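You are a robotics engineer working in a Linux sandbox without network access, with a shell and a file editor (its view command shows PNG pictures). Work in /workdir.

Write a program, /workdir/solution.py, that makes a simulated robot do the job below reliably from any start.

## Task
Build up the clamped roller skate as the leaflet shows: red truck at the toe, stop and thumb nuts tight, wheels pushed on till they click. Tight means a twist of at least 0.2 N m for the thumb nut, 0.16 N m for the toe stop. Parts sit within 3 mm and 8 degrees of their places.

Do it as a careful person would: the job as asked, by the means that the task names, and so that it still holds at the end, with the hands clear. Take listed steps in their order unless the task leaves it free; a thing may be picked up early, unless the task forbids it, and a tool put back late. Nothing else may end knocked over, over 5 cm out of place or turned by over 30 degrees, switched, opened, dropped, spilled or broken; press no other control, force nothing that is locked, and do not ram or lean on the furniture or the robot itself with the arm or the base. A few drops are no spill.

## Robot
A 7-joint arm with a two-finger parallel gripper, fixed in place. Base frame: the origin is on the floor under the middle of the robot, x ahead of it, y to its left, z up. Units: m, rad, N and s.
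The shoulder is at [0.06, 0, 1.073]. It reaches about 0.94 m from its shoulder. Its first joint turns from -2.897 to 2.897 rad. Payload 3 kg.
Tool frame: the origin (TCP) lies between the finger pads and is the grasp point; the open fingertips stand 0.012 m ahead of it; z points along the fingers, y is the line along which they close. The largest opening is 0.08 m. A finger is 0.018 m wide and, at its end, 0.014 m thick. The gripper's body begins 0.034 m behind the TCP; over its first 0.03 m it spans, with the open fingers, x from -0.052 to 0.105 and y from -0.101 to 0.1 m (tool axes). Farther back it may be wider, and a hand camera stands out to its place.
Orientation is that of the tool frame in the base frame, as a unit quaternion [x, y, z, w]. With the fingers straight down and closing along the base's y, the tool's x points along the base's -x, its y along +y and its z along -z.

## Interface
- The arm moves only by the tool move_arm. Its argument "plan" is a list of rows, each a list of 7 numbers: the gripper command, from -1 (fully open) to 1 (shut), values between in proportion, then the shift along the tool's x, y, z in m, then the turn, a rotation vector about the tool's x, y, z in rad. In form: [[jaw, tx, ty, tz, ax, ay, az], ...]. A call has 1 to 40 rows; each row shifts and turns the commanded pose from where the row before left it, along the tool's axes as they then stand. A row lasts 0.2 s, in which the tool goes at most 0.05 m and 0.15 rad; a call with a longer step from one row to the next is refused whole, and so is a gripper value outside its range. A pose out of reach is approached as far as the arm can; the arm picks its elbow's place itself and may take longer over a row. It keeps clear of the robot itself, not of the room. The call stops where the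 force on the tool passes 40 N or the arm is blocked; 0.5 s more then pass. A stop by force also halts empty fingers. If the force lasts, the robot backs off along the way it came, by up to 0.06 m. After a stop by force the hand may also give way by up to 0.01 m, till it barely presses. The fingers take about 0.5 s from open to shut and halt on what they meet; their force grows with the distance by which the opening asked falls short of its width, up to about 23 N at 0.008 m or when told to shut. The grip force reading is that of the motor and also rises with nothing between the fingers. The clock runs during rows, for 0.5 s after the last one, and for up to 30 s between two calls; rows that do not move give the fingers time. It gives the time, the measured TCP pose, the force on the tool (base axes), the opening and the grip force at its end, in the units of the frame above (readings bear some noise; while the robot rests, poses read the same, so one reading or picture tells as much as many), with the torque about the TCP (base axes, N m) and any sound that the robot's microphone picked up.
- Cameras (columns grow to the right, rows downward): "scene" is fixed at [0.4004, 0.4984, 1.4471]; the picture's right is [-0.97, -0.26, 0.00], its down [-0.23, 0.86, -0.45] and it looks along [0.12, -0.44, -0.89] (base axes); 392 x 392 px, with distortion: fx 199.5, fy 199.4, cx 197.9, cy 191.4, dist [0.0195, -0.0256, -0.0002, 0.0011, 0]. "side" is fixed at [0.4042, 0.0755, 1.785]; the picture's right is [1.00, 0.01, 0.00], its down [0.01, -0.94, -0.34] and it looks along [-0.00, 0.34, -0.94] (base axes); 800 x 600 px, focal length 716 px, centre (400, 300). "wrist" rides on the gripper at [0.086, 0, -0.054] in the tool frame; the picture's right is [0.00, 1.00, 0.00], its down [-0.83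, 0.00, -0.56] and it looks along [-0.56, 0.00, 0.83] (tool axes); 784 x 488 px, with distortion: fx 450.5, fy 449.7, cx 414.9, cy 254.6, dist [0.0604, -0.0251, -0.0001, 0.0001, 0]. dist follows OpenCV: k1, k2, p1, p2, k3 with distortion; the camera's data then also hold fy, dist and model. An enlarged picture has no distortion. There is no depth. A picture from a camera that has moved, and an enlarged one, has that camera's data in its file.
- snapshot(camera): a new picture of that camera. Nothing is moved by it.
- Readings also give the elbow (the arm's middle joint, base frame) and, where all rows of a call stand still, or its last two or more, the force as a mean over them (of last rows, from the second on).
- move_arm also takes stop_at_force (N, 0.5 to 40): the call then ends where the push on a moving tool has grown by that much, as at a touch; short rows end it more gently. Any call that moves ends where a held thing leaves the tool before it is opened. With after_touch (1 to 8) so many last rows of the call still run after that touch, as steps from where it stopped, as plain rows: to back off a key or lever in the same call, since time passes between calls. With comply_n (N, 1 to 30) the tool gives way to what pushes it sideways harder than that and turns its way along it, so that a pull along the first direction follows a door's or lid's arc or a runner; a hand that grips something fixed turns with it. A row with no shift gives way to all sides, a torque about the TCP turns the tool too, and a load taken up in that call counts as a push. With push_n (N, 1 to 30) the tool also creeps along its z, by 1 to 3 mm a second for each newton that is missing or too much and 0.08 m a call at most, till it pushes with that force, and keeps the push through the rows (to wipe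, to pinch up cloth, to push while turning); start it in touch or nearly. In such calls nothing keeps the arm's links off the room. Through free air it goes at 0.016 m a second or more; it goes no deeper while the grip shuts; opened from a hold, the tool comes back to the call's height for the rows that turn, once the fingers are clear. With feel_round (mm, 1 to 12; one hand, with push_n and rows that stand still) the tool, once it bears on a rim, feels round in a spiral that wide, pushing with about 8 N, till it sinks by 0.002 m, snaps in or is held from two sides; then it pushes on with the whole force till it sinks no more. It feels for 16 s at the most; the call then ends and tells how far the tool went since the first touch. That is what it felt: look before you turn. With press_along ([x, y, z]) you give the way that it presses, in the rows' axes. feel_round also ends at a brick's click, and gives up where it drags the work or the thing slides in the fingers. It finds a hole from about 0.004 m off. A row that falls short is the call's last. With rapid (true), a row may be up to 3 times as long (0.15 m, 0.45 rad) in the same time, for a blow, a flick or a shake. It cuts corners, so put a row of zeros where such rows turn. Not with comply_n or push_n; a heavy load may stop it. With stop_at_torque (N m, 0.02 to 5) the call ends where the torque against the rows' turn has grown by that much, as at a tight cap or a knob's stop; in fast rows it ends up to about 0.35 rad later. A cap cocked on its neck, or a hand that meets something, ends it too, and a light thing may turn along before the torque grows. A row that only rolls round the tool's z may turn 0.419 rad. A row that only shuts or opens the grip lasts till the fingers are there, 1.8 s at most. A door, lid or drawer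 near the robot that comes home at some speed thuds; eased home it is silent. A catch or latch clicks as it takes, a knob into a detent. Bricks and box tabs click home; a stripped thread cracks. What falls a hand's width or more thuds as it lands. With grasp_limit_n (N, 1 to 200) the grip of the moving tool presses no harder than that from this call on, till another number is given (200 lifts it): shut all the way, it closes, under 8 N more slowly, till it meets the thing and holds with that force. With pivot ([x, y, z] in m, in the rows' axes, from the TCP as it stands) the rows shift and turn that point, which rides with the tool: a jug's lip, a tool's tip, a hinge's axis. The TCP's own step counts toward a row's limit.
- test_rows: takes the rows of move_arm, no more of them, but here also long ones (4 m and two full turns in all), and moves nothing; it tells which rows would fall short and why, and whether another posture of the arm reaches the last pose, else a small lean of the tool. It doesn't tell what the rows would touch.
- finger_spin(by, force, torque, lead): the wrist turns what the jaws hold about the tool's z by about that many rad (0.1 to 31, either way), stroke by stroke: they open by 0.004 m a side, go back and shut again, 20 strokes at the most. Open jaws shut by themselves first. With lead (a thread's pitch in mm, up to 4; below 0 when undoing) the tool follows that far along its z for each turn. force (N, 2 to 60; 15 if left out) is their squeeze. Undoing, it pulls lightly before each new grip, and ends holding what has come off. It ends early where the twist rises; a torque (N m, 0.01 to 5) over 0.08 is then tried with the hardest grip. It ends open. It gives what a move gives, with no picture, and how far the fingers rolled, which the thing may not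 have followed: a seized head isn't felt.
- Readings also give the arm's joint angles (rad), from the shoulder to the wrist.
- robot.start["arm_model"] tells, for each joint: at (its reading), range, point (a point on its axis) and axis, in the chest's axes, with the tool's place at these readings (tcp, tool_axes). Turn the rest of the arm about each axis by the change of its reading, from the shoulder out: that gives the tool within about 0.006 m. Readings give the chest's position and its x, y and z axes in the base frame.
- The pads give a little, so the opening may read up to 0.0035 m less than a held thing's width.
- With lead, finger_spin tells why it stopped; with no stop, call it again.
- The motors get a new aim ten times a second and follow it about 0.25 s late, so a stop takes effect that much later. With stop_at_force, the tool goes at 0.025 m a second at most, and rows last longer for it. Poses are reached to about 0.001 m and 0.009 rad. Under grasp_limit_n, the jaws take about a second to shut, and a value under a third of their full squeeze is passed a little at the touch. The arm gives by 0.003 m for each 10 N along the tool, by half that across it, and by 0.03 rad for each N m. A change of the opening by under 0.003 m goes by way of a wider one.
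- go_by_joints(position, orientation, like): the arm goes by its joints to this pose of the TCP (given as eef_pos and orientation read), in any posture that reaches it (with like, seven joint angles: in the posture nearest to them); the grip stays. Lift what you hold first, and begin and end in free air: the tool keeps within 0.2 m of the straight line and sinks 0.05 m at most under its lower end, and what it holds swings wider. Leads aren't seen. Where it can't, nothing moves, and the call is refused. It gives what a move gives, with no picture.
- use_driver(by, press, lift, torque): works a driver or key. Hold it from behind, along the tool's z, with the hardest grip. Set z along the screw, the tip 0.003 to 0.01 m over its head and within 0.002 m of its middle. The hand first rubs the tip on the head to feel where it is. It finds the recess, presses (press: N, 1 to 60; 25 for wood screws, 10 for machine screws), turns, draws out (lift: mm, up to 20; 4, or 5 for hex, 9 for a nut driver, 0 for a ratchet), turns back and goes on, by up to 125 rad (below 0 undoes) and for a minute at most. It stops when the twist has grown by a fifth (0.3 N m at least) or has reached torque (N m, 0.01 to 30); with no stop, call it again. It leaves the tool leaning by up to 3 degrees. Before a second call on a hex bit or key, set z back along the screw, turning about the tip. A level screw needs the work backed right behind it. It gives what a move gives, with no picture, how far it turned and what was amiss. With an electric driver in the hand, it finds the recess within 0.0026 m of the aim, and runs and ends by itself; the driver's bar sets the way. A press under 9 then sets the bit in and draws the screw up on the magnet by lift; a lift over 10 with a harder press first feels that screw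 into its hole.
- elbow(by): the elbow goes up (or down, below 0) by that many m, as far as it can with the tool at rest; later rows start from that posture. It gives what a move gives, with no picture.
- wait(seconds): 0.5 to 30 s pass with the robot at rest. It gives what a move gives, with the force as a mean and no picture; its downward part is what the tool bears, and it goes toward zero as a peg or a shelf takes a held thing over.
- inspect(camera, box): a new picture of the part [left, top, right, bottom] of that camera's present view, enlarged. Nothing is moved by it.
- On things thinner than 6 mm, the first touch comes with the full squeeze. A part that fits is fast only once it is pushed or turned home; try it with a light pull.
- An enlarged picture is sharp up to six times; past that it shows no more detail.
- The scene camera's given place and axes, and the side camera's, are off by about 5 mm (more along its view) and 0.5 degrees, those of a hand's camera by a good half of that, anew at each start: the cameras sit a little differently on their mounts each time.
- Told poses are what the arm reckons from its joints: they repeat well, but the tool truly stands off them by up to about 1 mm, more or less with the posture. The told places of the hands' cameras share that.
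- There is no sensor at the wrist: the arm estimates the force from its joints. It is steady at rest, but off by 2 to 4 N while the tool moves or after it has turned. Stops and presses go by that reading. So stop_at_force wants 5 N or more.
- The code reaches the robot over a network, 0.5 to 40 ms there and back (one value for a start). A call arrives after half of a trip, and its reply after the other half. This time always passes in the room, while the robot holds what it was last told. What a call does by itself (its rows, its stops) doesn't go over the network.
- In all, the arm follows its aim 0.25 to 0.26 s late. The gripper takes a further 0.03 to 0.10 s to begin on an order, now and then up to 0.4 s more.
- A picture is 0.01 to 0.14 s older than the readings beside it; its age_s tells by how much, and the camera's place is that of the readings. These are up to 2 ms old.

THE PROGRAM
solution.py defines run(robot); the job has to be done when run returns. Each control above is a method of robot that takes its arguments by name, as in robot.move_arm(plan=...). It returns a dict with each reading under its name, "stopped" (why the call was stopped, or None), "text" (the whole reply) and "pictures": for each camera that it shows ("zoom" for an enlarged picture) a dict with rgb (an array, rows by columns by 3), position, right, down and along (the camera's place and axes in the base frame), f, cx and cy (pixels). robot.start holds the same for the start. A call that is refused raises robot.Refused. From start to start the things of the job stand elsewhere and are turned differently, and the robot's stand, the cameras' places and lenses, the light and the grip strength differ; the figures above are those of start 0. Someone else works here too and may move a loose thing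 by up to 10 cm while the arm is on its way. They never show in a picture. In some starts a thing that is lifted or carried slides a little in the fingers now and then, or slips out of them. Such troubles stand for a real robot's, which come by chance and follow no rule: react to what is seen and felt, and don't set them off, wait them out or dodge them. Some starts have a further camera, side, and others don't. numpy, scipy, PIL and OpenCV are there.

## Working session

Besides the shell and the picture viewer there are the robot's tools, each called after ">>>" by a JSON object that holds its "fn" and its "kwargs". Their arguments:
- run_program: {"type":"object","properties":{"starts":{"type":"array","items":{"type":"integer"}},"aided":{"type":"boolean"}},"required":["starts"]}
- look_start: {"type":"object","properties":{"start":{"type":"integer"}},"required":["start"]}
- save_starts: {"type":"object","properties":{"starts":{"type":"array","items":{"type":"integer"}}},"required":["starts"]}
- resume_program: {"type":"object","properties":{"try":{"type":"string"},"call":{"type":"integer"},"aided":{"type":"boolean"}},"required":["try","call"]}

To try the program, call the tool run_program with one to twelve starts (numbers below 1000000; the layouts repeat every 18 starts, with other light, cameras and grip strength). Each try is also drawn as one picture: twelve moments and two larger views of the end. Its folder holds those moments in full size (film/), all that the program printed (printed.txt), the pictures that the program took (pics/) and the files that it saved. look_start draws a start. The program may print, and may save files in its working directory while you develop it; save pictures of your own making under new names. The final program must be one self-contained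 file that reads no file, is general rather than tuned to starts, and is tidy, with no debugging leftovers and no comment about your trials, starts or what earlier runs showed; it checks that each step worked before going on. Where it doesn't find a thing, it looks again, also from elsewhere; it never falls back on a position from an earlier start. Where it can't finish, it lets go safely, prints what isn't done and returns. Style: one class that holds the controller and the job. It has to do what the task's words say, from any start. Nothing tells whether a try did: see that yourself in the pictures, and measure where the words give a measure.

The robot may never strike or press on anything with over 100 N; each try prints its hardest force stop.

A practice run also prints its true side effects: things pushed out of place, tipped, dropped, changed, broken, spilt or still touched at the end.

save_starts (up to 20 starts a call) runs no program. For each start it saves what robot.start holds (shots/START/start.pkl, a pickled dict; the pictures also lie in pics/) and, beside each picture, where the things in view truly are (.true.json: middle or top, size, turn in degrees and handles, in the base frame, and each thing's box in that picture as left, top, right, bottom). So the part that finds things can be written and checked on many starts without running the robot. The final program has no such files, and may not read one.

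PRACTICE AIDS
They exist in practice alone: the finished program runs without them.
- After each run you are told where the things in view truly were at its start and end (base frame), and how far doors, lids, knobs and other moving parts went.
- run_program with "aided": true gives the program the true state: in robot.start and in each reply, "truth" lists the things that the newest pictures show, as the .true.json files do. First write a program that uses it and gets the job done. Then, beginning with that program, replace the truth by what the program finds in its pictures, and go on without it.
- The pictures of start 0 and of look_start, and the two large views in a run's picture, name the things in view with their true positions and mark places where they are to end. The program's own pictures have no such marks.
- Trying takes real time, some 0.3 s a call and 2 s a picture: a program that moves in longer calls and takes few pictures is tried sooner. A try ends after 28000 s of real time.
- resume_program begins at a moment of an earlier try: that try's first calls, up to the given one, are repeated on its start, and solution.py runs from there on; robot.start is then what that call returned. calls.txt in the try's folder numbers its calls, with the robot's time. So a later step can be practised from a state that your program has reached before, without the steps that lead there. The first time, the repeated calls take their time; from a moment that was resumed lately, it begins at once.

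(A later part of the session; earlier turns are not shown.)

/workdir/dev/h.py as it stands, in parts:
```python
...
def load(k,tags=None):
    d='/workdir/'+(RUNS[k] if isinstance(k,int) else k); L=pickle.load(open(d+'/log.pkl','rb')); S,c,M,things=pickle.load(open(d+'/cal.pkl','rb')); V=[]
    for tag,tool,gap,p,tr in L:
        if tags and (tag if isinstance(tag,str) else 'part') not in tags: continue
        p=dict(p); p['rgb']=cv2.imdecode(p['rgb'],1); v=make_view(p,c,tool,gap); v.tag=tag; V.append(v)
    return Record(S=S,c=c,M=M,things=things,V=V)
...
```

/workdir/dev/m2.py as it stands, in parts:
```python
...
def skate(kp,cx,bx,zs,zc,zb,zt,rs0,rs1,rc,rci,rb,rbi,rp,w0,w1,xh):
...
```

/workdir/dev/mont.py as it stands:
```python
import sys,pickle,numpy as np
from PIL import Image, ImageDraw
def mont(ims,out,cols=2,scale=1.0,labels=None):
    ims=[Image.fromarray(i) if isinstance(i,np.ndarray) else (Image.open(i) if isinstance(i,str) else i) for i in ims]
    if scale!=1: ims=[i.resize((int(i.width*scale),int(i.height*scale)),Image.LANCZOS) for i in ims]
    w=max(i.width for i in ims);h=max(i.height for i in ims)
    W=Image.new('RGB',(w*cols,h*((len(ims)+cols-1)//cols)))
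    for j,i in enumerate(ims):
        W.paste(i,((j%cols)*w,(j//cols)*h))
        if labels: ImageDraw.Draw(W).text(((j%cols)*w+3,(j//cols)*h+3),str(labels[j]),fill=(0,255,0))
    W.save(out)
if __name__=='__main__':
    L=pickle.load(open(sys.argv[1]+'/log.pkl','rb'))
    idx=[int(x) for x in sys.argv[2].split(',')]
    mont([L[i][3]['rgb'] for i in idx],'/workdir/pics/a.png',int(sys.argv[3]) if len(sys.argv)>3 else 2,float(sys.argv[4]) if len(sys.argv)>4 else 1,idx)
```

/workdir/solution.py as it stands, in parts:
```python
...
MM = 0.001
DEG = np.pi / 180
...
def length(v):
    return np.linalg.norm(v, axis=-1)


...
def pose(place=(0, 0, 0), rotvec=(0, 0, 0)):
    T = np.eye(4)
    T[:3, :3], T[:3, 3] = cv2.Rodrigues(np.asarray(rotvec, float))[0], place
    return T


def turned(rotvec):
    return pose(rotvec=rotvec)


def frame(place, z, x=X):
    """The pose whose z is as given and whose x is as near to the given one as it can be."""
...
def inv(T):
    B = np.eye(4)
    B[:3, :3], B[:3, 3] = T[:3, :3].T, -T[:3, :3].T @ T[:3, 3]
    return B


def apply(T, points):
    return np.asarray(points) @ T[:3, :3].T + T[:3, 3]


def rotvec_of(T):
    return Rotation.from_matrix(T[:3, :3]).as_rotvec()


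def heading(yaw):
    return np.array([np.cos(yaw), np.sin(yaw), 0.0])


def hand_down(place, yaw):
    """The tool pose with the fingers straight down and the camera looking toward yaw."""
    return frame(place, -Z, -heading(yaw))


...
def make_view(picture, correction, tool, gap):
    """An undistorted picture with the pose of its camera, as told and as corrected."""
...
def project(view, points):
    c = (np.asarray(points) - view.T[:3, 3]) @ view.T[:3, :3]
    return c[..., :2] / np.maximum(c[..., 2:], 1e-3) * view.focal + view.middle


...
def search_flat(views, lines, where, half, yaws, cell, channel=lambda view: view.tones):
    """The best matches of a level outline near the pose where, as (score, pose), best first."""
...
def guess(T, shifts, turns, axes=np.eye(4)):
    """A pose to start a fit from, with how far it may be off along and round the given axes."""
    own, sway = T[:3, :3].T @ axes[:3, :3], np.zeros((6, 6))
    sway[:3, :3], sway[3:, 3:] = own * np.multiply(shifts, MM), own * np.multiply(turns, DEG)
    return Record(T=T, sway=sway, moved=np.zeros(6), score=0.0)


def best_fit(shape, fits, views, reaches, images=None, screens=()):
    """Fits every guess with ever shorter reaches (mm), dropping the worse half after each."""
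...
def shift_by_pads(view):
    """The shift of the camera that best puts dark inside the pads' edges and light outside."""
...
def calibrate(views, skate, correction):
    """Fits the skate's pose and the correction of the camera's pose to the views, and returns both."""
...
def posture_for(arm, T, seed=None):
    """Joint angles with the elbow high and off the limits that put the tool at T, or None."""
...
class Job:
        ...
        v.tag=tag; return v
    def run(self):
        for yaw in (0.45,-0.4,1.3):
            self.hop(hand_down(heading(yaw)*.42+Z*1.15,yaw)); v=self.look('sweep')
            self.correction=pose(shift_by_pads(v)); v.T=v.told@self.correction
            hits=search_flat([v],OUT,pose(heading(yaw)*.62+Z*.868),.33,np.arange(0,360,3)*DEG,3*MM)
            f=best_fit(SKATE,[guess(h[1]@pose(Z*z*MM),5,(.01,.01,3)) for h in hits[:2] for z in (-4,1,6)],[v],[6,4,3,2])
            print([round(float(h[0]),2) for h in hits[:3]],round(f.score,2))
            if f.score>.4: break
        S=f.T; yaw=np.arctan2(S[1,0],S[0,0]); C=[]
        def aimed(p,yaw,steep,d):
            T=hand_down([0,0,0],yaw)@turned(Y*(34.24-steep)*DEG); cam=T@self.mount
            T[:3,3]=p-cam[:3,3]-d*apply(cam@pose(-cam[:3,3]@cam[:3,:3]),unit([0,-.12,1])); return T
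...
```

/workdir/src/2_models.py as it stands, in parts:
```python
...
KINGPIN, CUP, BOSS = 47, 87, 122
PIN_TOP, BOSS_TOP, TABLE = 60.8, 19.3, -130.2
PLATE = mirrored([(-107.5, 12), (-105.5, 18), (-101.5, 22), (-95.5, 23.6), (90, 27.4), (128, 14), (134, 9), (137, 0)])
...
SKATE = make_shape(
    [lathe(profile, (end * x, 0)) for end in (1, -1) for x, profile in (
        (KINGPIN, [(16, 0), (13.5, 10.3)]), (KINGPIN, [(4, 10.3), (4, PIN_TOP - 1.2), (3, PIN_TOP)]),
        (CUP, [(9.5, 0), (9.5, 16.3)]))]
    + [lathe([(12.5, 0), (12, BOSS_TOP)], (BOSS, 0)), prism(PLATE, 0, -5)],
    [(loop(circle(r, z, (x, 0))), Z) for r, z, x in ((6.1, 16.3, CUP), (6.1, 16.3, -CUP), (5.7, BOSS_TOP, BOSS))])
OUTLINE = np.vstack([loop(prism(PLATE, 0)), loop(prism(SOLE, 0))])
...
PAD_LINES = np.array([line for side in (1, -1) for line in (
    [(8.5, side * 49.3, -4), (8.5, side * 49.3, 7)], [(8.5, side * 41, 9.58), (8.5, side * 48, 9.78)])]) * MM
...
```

```bash
cd /workdir; cat > src/6_job.py <<'E'

# ---------------------------------------------------------------------------------------- the job

class SkateBuilder:
    """The controller and the job. A step that goes wrong raises RuntimeError and is tried again."""

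    def __init__(self, robot):
        start, model = robot.start, robot.start['arm_model']
        self.robot, self.jaw, self.correction = robot, -1.0, np.eye(4)
        self.arm = Record(chest=frame(start['chest position'], start['chest axes'][2], start['chest axes'][0]),
                          tool=frame(model['tcp'], model['tool_axes'][2], model['tool_axes'][0]),
                          axes=np.array(model['axis']), points=np.array(model['point']),
                          at=np.array(model['at']), limits=np.array(model['range']))
        self.note(start)
        self.lens = make_view(start['pictures']['wrist'], self.correction, self.tool, self.gap)
        self.mount = inv(self.tool) @ self.lens.told
        self.skate = self.boards = self.gains = self.floor = self.held = None
        self.fixed, self.loose, self.fitted = [], [], []

    # ------------------------------------------------------------------------------ the controller

    def note(self, reply):
        """Keeps the readings of a reply, and tells whether its call ran to the end."""
        self.reply, self.gap = reply, reply['finger_gap']
        self.tool = pose(reply['eef_pos'], Rotation.from_quat(reply['orientation']).as_rotvec())
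        return not reply['stopped']

    def move(self, T, step=20 * MM, **options):
        """Moves the tool straight to T, and tells whether nothing stopped it."""
        shift, turn = T[:3, 3] - self.tool[:3, 3], rotvec_of(inv(self.tool) @ T)
        n = min(40, int(max(length(shift) / step, length(turn) / 0.08)) + 1)
        rows = [np.r_[self.jaw, shift / n @ (self.tool @ turned(turn * k / n))[:3, :3], turn / n] for k in range(n)]
        return self.note(self.robot.move_arm(plan=np.array(rows).tolist(), **options))

    def follow(self, *route):
        for T in route:
            if not self.move(T):
                raise RuntimeError(self.reply['stopped'])

    def settle(self, T):
        """Works the tool to T as exactly as the arm allows."""
        for _ in range(3):
            if length(T[:3, 3] - self.tool[:3, 3]) > 0.4 * MM or length(rotvec_of(inv(self.tool) @ T)) > 0.012:
                self.follow(T)

    def hop(self, T, then=None):
        """Goes by the joints to T, in a posture that also suits the pose then."""
        q = posture_for(self.arm, T, None if then is None else posture_for(self.arm, then))
        if q is None:
            return False
        try:
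            done = self.note(self.robot.go_by_joints(
                position=T[:3, 3].tolist(), orientation=Rotation.from_matrix(T[:3, :3]).as_quat().tolist(), like=q.tolist()))
        except self.robot.Refused:
            return False
        if not done:
            raise RuntimeError(self.reply['stopped'])
        return True

    def open_to(self, gap):
        self.jaw = float(np.clip(1 - gap / 0.04, -1, 1))
        self.note(self.robot.move_arm(plan=[[self.jaw, 0, 0, 0, 0, 0, 0]]))

    def look(self, points=None):
        """A view of the wrist camera, enlarged round the points if there are any."""
        if points is None:
            picture = self.robot.snapshot(camera='wrist')['pictures']['wrist']
        else:
            self.lens.T = self.tool @ self.mount @ self.correction
            uv = project(self.lens, points)
            low = (uv.min(0) - 8).clip(0, self.lens.size - 40)
            high = np.clip(uv.max(0) + 8, low + 40, self.lens.size)
            picture = self.robot.inspect(camera='wrist', box=[int(v) for v in (*low, *high)])['pictures']['zoom']
        return make_view(picture, self.correction, self.tool, self.gap)

    # --------------------------------------------------------------------------------- looking round

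    def find_skate(self):
        """Finds the skate, and calibrates the camera on it and on the pads."""
        for reach, yaw in product((0.42, 0.55, 0.3), (0.45, -0.4, 1.3, -1.2)):
            if not self.hop(hand_down(heading(yaw) * reach + Z * 1.15, yaw)):
                continue
            view = self.look()
            self.correction = pose(shift_by_pads(view))
            view.T = view.told @ self.correction
            where = pose(heading(yaw) * (reach + 0.2) + Z * PLATE_HEIGHT)
            poses = search_flat([view], OUTLINE, where, 0.33, np.arange(0, 360, 3) * DEG, 3 * MM)
            fits = [guess(T @ pose(Z * z * MM), 5, (0, 0, 3)) for T in poses[:2] for z in (-4, 1, 6)]
            fit = best_fit(SKATE, fits, [view], [6, 4, 3, 2])
            if fit.score > 0.36 and self.measure_skate(fit.T):
                return
        raise RuntimeError('the skate was not found')

    def measure_skate(self, rough):
        views, pads, yaw = [], [], np.arctan2(rough[1, 0], rough[0, 0])
        for turn, slant, far in ((0, 0, 0.3), (90, 0, 0.22), (90, 21, 0.28), (-90, -34, 0.22), (-90, 6, 0.22)):
            if self.hop(aimed(self.mount, apply(rough, Z * 20 * MM), yaw + turn * DEG, slant * DEG, far)):
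                views.append(self.look(apply(rough, SKATE.corners)))
                pads = pads or [self.look(apply(self.tool, lines.reshape(-1, 3))) for lines in np.split(PAD_LINES, 2)]
        if len(views) < 3:
            return False
        T = search_flat(views, OUTLINE, rough, 0.03, np.arange(-8, 9) * DEG, 1.5 * MM)[0]
        T = best_fit(SKATE, [guess(T @ pose(Z * z * MM), 5, (0, 0, 3)) for z in (-6, -2, 2)], views, [4, 3, 2]).T
        self.skate, self.correction = calibrate(views + pads, T, self.correction)
        self.floor = self.skate[2, 3] + TABLE * MM
        return best_fit(SKATE, [guess(self.skate, 0, 0)], views, [1.5]).score > 0.3
E
sed -i 's/^PIN_TOP, BOSS_TOP, TABLE = 60.8, 19.3, -130.2/&\nPLATE_HEIGHT = 0.868/' src/2_models.py
cat > dev/probe.py <<'E'
import pickle
def run(robot):
    J=SkateBuilder(robot); J.find_skate(); S=J.skate; yaw=np.arctan2(S[1,0],S[0,0]); print('skate',S[:3,3].round(4),yaw); out=[]
    def touch(T0,d,far,tag):
        """from T0 go along d till touch"""
        J.move(T0); J.settle(T0)
        ok=J.move(pose(d*far)@T0,step=2*MM,stop_at_force=9); T=J.tool.copy(); f=J.reply['contact_force']
        J.move(T0); return (None if ok else T),f
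    pin=apply(S,np.array([-KINGPIN,0,PIN_TOP])*MM)
    # hand level, box side down: the pin feels the -x side
    base=frame([0,0,0],heading(yaw),Z)
    def at(R,p): return pose(pin-apply(R,np.array(p)*MM))@R
    print(J.hop(at(base,(-130,0,-60))))
    J.open_to(0.0)
    for y,z in [(0,z) for z in (-37,-42,-46,-50,-56,-64,-72,-80,-86,-92,-100,-110,-120,-135,-150)]+[(y,-64) for y in (12,17,22,28,40,60,80,92,98)]+[(-17,-64),(-22,-64),(60,-40),(60,-48),(60,-90),(60,-100),(60,-110),(90,-90),(60,-130)]:
        T,f=touch(at(base,(-64,y,z)),-Z,52*MM,'')
        print('-x',y,z,None if T is None else (apply(inv(T),pin)*1000).round(1),round(f[2]))
    J.move(at(base,(-150,0,-60)))
    # hand upright: the pin feels the camera from below
    R=hand_down([0,0,0],yaw)
    print(J.hop(at(R,(90,0,90)))); R=hand_down([0,0,0],yaw+np.pi/2); print(J.hop(at(R,(90,0,90))))
    for x,y in [(x,0) for x in (68,74,80,86,92,98,104,109)]+[(92,y) for y in (10,15,20,-15,-20)]:
        T,f=touch(at(R,(x,y,-38)),-Z,50*MM,'')
        print('cam',x,y,None if T is None else (apply(inv(T),pin)*1000).round(1),round(f[2]))
    J.move(at(R,(90,0,120)))
    for k in range(2):
        r=robot.inspect(camera='side',box=[250,150,600,450])
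E
cat > dev/probe2.py <<'E'
import pickle
def run(robot):
    J=SkateBuilder(robot); J.find_skate(); S=J.skate; yaw=np.arctan2(S[1,0],S[0,0]); print('skate',S[:3,3].round(4),yaw); out=[]
    J.open_to(0.0)
    for side in (-1,1):
        R=frame([0,0,0],apply(S,[0,-side*np.cos(.35),-np.sin(.35)])-S[:3,3],Z)
        def at(p): return pose(apply(S,np.array(p)*MM)-apply(R,Z*12*MM))@R
        print(J.hop(at((0,side*100,170))))
        for x in (110,74,40,10,-20,-60):
            J.move(at((x,side*75,0))); s=''
            for z in (-14,-30,-45,-58,-70):
                if x<0 and z<-50: continue
                T0=at((x,side*66,z)); J.move(T0); J.settle(T0)
                ok=J.move(at((x,side*5,z)),step=2.5*MM,stop_at_force=9); p=apply(inv(S)@J.tool,Z*12*MM)*1000; J.move(T0)
                s+=f' z{p[2]:.0f}:{p[1]:.1f}{"*" if ok else ""}'
            print(side,x,s)
            J.move(at((x,side*75,0)))
        J.move(at((0,side*100,170)))
        J.hop(hand_down(apply(S,[0,0,.2]),yaw))
E
(cat src/[1-6]*.py; cat dev/probe.py | sed 's/^def run(/def run1(/'; cat dev/probe2.py | sed 's/^def run(/def run2(/'; echo "
def run(robot):
    import os
    (run1 if os.getcwd().endswith('start0') else run2)(robot)") > solution.py
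python3 - <<'E'
import sys; sys.path.insert(0,'dev')
from h import *
for k in range(18): D=load(k,['none']); print(k,D.S[:3,3].round(2),round(rotvec_of(D.S)[2]/DEG),end='; ')
E
```

```text
0 [0.49 0.38 0.87] 45; 1 [0.61 0.02 0.87] 0; 2 [0.31 0.56 0.87] 45; 3 [0.66 0.22 0.87] 0; 4 [0.38 0.56 0.87] 90; 5 [0.49 0.38 0.87] 45; 6 [ 0.61 -0.13  0.87] 0; 7 [ 0.61 -0.03  0.87] 0; 8 [0.31 0.49 0.87] 46; 9 [0.59 0.27 0.87] 45; 10 [0.59 0.27 0.87] 45; 11 [ 0.61 -0.08  0.87] 0; 12 [0.28 0.46 0.87] 90; 13 [0.38 0.41 0.87] 45; 14 [ 0.61 -0.13  0.87] 0; 15 [0.67 0.06 0.87] 45; 16 [0.66 0.27 0.87] 45; 17 [0.38 0.46 0.87] 90; 
```

>>> {"fn": "run_program", "kwargs": {"starts": [0,1813]}}

```text
start 0: the program crashed; ended at 259 s after 197 calls; force stops 2, the hardest at 40 N; side effects: none; picture: runs/014_start0/film.png
truly, at the start (base frame, m): cushion washer middle [0.4, 0.502, 0.76], turned -45.0 degrees; blue barrel cushion middle [0.369, 0.269, 0.746], turned 153.0 degrees; silver skate truck middle [0.485, 0.531, 0.757], turned 54.0 degrees; yellow cone cushion middle [0.439, 0.668, 0.752], turned -169.0 degrees; cushion washer middle [0.361, 0.541, 0.76], turned -45.0 degrees; cushion washer middle [0.638, 0.304, 0.76], turned -60.0 degrees; blue barrel cushion middle [0.698, 0.381, 0.752], turned -86.0 degrees; red skate truck middle [0.731, 0.295, 0.771], turned -60.0 degrees; yellow cone cushion middle [0.394, 0.217, 0.746], turned -32.0 degrees; cushion washer middle [0.666, 0.257, 0.76], turned -60.0 degrees; thumb nut middle [0.182, 0.555, 0.748], turned -36.0 degrees; skate wheel middle [0.23, 0.466, 0.776], turned 45.0 degrees; skate wheel middle [0.286, 0.409, 0.776], turned 45.0 degrees; thumb nut middle [0.621, 0.114, 0.753], turned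 31.0 degrees; skate wheel middle [0.519, 0.218, 0.776], turned 30.0 degrees; skate wheel middle [0.56, 0.149, 0.776], turned 30.0 degrees
truly, at the end (base frame, m): cushion washer middle [0.4, 0.502, 0.76], turned -45.0 degrees; blue barrel cushion middle [0.369, 0.269, 0.746], turned 153.0 degrees; silver skate truck middle [0.485, 0.531, 0.757], turned 54.0 degrees; yellow cone cushion middle [0.439, 0.668, 0.752], turned -169.0 degrees; cushion washer middle [0.361, 0.541, 0.76], turned -45.0 degrees; cushion washer middle [0.638, 0.304, 0.76], turned -60.0 degrees; blue barrel cushion middle [0.698, 0.381, 0.752], turned -86.0 degrees; red skate truck middle [0.731, 0.295, 0.771], turned -60.0 degrees; yellow cone cushion middle [0.394, 0.217, 0.746], turned -32.0 degrees; cushion washer middle [0.666, 0.257, 0.76], turned -60.0 degrees; thumb nut middle [0.182, 0.555, 0.748], turned -36.0 degrees; skate wheel middle [0.23, 0.466, 0.776], turned 45.0 degrees; skate wheel middle [0.286, 0.409, 0.776], turned 45.0 degrees; thumb nut middle [0.621, 0.114, 0.753], turned 31.0 degrees; skate wheel middle [0.519, 0.218, 0.776], turned 30.0 degrees; skate wheel middle [0.56, 0.149, 0.776], turned 30.0 degrees
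skate [0.4895 0.3786 0.8695] 0.7897934905067587
False
-x 0 -37 [-18.7  -0.1 -36.2] -2
-x 0 -42 [-52.7   1.1 -42. ] 0
-x 0 -46 [-53.1   0.  -46.9] 3
-x 0 -50 [-53.    0.  -50.4] 2
-x 0 -56 [-52.9  -0.2 -56.2] -1
-x 0 -64 [-52.9  -0.9 -63.5] -1
-x 0 -72 [-53.   -0.5 -71. ] 2
-x 0 -80 [-52.7  -1.8 -75.7] 0
-x 0 -86 [-53.   -2.2 -83.2] 0
-x 0 -92 [-30.7  -1.6 -90.9] 1
-x 0 -100 [-32.2  -1.9 -97.8] 2
-x 0 -110 [ -41.9   -0.8 -106. ] 1
-x 0 -120 [ -44.5   -1.5 -116.2] -1
-x 0 -135 [ -44.7   -1.7 -128.4] 2
-x 0 -150 [ -51.5   -1.8 -142.1] 2
-x 12 -64 [-35.    8.2 -84. ] 0
-x 17 -64 [-49.4  11.1 -84.2] 0
-x 22 -64 [-52.8  17.7 -67.7] 1
-x 28 -64 [-18.9  26.5 -64. ] 2
-x 40 -64 [-18.9  40.  -63.8] -1
-x 60 -64 [-19.   58.9 -63.5] 1
-x 80 -64 [-18.4  79.6 -63.5] 2
-x 92 -64 [-18.5  92.2 -64.2] 2
-x 98 -64 [-17.9  97.2 -64.3] 4
-x -17 -64 [-52.8 -18.  -63.9] 2
-x -22 -64 [-19.  -21.6 -64.2] 0
-x 60 -40 [-18.6  55.8 -41.2] 3
-x 60 -48 [-18.7  59.6 -46.8] 2
-x 60 -90 [-18.7  60.2 -87.2] 1
-x 60 -100 [-19.8  62.3 -98.6] 4
Traceback (most recent call last):
  File "solution.py", line 1112, in run
    (run1 if os.getcwd().endswith('start0') else run2)(robot)
    ~~~~~~~~~~~~~~~~~~~~~~~~~~~~~~~~~~~~~~~~~~~~~~~~~~^^^^^^^
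  File "solution.py", line 1078, in run1
    T,f=touch(at(base,(-64,y,z)),-Z,52*MM,'')
        ~~~~~^^^^^^^^^^^^^^^^^^^^^^^^^^^^^^^^
  File "solution.py", line 1068, in touch
    J.move(T0); J.settle(T0)
                ~~~~~~~~^^^^
  File "solution.py", line 1000, in settle
    self.follow(T)
    ~~~~~~~~~~~^^^
  File "solution.py", line 994, in follow
    raise RuntimeError(self.reply['stopped'])
RuntimeError: stopped in row 2: the arm was blocked (forearm on something outside); the commanded pose is now the measured one

start 1813: the program crashed; ended at 376 s after 314 calls; force stops 1, the hardest at 49 N; side effects: skate wheel01 is still touched; picture: runs/014_start1813/film.png
truly, at the start (base frame, m): cushion washer middle [0.331, 0.555, 0.76], turned -40.0 degrees; blue barrel cushion middle [0.217, 0.563, 0.754], turned 174.0 degrees; silver skate truck middle [0.338, 0.649, 0.771], turned -40.0 degrees; yellow cone cushion middle [0.106, 0.623, 0.746], turned 33.0 degrees; cushion washer middle [0.289, 0.59, 0.76], turned -40.0 degrees; cushion washer middle [0.491, 0.323, 0.76], turned -45.0 degrees; blue barrel cushion middle [0.673, 0.302, 0.752], turned 19.0 degrees; red skate truck middle [0.625, 0.398, 0.757], turned 90.0 degrees; yellow cone cushion middle [0.508, 0.369, 0.754], turned 12.0 degrees; cushion washer middle [0.53, 0.284, 0.76], turned -45.0 degrees; thumb nut middle [0.187, 0.598, 0.756], turned 127.0 degrees; skate wheel middle [0.164, 0.504, 0.776], turned 50.0 degrees; skate wheel middle [0.226, 0.453, 0.776], turned 50.0 degrees; thumb nut middle [0.578, 0.175, 0.748], turned 61.0 degrees; skate wheel middle [0.398, 0.208, 0.776], turned 45.0 degrees; skate wheel middle [0.455, 0.152, 0.776], turned 45.0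 degrees
truly, at the end (base frame, m): cushion washer middle [0.331, 0.555, 0.76], turned -40.0 degrees; blue barrel cushion middle [0.217, 0.563, 0.754], turned 174.0 degrees; silver skate truck middle [0.338, 0.649, 0.771], turned -40.0 degrees; yellow cone cushion middle [0.106, 0.623, 0.746], turned 33.0 degrees; cushion washer middle [0.289, 0.59, 0.76], turned -40.0 degrees; cushion washer middle [0.491, 0.323, 0.76], turned -45.0 degrees; blue barrel cushion middle [0.673, 0.302, 0.752], turned 19.0 degrees; red skate truck middle [0.625, 0.398, 0.757], turned 90.0 degrees; yellow cone cushion middle [0.508, 0.369, 0.754], turned 12.0 degrees; cushion washer middle [0.53, 0.284, 0.76], turned -45.0 degrees; thumb nut middle [0.187, 0.598, 0.756], turned 127.0 degrees; skate wheel middle [0.164, 0.504, 0.776], turned 50.0 degrees; skate wheel middle [0.223, 0.455, 0.776], turned 50.0 degrees; thumb nut middle [0.578, 0.175, 0.748], turned 61.0 degrees; skate wheel middle [0.398, 0.208, 0.776], turned 45.0 degrees; skate wheel middle [0.455, 0.152, 0.776], turned 45.0 degrees
skate [0.3824 0.4132 0.8693] 0.7878317129635284
True
-1 110  z-14:-49.9 z-30:-46.1 z-46:-43.1 z-59:-21.0 z-70:-21.1
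-1 74  z-14:-55.2 z-30:-51.9 z-46:-50.2 z-59:-42.3 z-71:-23.1
-1 40  z-13:-54.2 z-30:-51.9 z-45:-50.8 z-58:-45.3 z-71:-41.2
-1 10  z-14:-50.3 z-30:-47.6 z-45:-47.5 z-58:-44.7 z-70:-41.2
-1 -20  z-14:-43.9 z-29:-42.5 z-45:-42.8
-1 -60  z-15:-39.7 z-30:-38.9 z-45:-40.3
True
1 110  z-15:43.1 z-30:39.3 z-45:35.9 z-59:19.7 z-70:21.3
1 74  z-14:53.3 z-30:50.1 z-45:48.3 z-59:40.6 z-70:22.9
1 40  z-14:53.7 z-31:51.0 z-45:50.1 z-58:46.1 z-70:41.2
1 10  z-14:52.0 z-31:49.1 z-45:48.6 z-58:46.1 z-72:41.7
1 -20  z-14:47.1 z-31:45.6 z-45:45.9
Traceback (most recent call last):
  File "solution.py", line 1112, in run
    (run1 if os.getcwd().endswith('start0') else run2)(robot)
    ~~~~~~~~~~~~~~~~~~~~~~~~~~~~~~~~~~~~~~~~~~~~~~~~~~^^^^^^^
  File "solution.py", line 1102, in run2
    T0=at((x,side*66,z)); J.move(T0); J.settle(T0)
                                      ~~~~~~~~^^^^
  File "solution.py", line 1000, in settle
    self.follow(T)
    ~~~~~~~~~~~^^^
  File "solution.py", line 994, in follow
    raise RuntimeError(self.reply['stopped'])
RuntimeError: stopped in row 1: the force on the tool passed its limit at 49 N (the readings are from after the stop); the commanded pose is now the measured one
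```

```bash
cd /workdir; cat > dev/probe.py <<'E'
def run(robot):
    J=SkateBuilder(robot); J.find_skate(); S=J.skate; yaw=np.arctan2(S[1,0],S[0,0])
    def touch(T0,d,far):
        J.move(pose(Z*.02)@T0,step=.01); J.move(T0,step=.01); J.move(T0)
        ok=J.move(pose(d*far)@T0,step=2*MM,stop_at_force=9); T=J.tool.copy()
        J.move(pose(Z*.02)@T0); return None if ok else (apply(inv(T),pin)*1000).round(1).tolist()
    pin=apply(S,np.array([-KINGPIN,0,PIN_TOP])*MM)
    def at(R,p): return pose(pin-apply(R,np.array(p)*MM))@R
    R=hand_down([0,0,0],yaw+np.pi/2); print(J.hop(at(R,(90,0,90)))); J.open_to(0.0)
    print('cam',[(x,y,touch(at(R,(x,y,-40)),-Z,45*MM)) for x,y in [(x,0) for x in (66,72,78,84,90,96,102,106,110)]+[(92,y) for y in (10,15,20,25,-15,-20,-25)]])
    print('box',[(x,y,touch(at(R,(x,y,-28)),-Z,19*MM)) for x,y in [(30,0),(22,0)]]); J.move(at(R,(22,0,40))); J.move(at(R,(-25,0,40)))
    print('box',[(x,y,touch(at(R,(x,y,-28)),-Z,19*MM)) for x,y in [(-25,0),(-35,0),(-50,0),(-50,15)]])
    J.move(at(R,(-50,0,100)))
    R=hand_down([0,0,0],yaw); print(J.hop(at(R,(0,60,90))))
    print('palm',[(x,y,touch(at(R,(x,y,-24)),-Z,23*MM)) for x,y in [(0,40),(0,60),(0,80),(0,95),(0,102),(12,60),(18,60)]])
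    J.move(at(R,(0,60,100)))
    for t in (25,50):
        R=hand_down([0,0,0],yaw+np.pi/2)@turned(-Y*t*DEG); u=-R[2,:3]*MM*1000
        c=np.array([105,0,-54.]); print(J.hop(at(R,c+u*120)))
        w=np.array([u[2],0,-u[0]])
        print('tilt',t,[touch(at(R,c+w*k+u*18),-Z,45*MM) for k in (-20,-12,-6,0,6,12)])
        J.move(at(R,c+u*120))
E
cat src/[1-6]*.py dev/probe.py > solution.py
```

```text
(no output)
```

>>> {"fn": "run_program", "kwargs": {"starts": [0]}}

```text
start 0: the program ran to its end; ended at 341 s after 230 calls; force stops 0; side effects: none; picture: runs/015_start0/film.png
truly, at the start (base frame, m): cushion washer middle [0.4, 0.502, 0.76], turned -45.0 degrees; blue barrel cushion middle [0.369, 0.269, 0.746], turned 153.0 degrees; silver skate truck middle [0.485, 0.531, 0.757], turned 54.0 degrees; yellow cone cushion middle [0.439, 0.668, 0.752], turned -169.0 degrees; cushion washer middle [0.361, 0.541, 0.76], turned -45.0 degrees; cushion washer middle [0.638, 0.304, 0.76], turned -60.0 degrees; blue barrel cushion middle [0.698, 0.381, 0.752], turned -86.0 degrees; red skate truck middle [0.731, 0.295, 0.771], turned -60.0 degrees; yellow cone cushion middle [0.394, 0.217, 0.746], turned -32.0 degrees; cushion washer middle [0.666, 0.257, 0.76], turned -60.0 degrees; thumb nut middle [0.182, 0.555, 0.748], turned -36.0 degrees; skate wheel middle [0.23, 0.466, 0.776], turned 45.0 degrees; skate wheel middle [0.286, 0.409, 0.776], turned 45.0 degrees; thumb nut middle [0.621, 0.114, 0.753], turned 31.0 degrees; skate wheel middle [0.519, 0.218, 0.776], turned 30.0 degrees; skate wheel middle [0.56, 0.149, 0.776], turned 30.0 degrees
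truly, at the end (base frame, m): cushion washer middle [0.4, 0.502, 0.76], turned -45.0 degrees; blue barrel cushion middle [0.369, 0.269, 0.746], turned 153.0 degrees; silver skate truck middle [0.485, 0.531, 0.757], turned 54.0 degrees; yellow cone cushion middle [0.439, 0.668, 0.752], turned -169.0 degrees; cushion washer middle [0.361, 0.541, 0.76], turned -45.0 degrees; cushion washer middle [0.638, 0.304, 0.76], turned -60.0 degrees; blue barrel cushion middle [0.698, 0.381, 0.752], turned -86.0 degrees; red skate truck middle [0.731, 0.295, 0.771], turned -60.0 degrees; yellow cone cushion middle [0.394, 0.217, 0.746], turned -32.0 degrees; cushion washer middle [0.666, 0.257, 0.76], turned -60.0 degrees; thumb nut middle [0.182, 0.555, 0.748], turned -36.0 degrees; skate wheel middle [0.23, 0.466, 0.776], turned 45.0 degrees; skate wheel middle [0.286, 0.409, 0.776], turned 45.0 degrees; thumb nut middle [0.621, 0.114, 0.753], turned 31.0 degrees; skate wheel middle [0.519, 0.218, 0.776], turned 30.0 degrees; skate wheel middle [0.56, 0.149, 0.776], turned 30.0 degrees
True
cam [(66, 0, [65.9, -0.0, -72.7]), (72, 0, [72.1, 0.7, -70.1]), (78, 0, [76.6, 0.2, -59.6]), (84, 0, [83.0, 0.5, -55.4]), (90, 0, [89.2, -0.5, -51.5]), (96, 0, [96.4, -1.1, -48.5]), (102, 0, [103.8, 0.5, -54.5]), (106, 0, [107.1, 1.0, -59.9]), (110, 0, [111.4, 0.4, -66.5]), (92, 10, [91.2, 9.4, -49.9]), (92, 15, None), (92, 20, None), (92, 25, None), (92, -15, [92.4, -16.1, -51.2]), (92, -20, None), (92, -25, None)]
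box [(30, 0, None), (22, 0, [22.1, 0.5, -38.0])]
box [(-25, 0, None), (-35, 0, None), (-50, 0, None), (-50, 15, None)]
True
palm [(0, 40, [-0.5, 40.3, -33.8]), (0, 60, [-0.1, 60.6, -33.4]), (0, 80, [-1.3, 80.1, -33.6]), (0, 95, [-0.1, 96.2, -35.3]), (0, 102, [-0.5, 103.0, -42.1]), (12, 60, [13.1, 60.5, -33.9]), (18, 60, [17.4, 60.0, -34.3])]
True
tilt 25 [[80.9, 0.8, -55.8], [94.2, -0.3, -47.7], [99.8, -0.1, -51.2], [104.1, -0.2, -57.4], [108.1, -0.0, -63.5], [112.1, -0.7, -69.0]]
True
tilt 50 [None, [94.7, 0.4, -47.3], [97.8, -1.1, -51.3], [101.7, -0.6, -56.3], [105.4, -0.9, -61.8], [108.7, 1.1, -66.9]]
```

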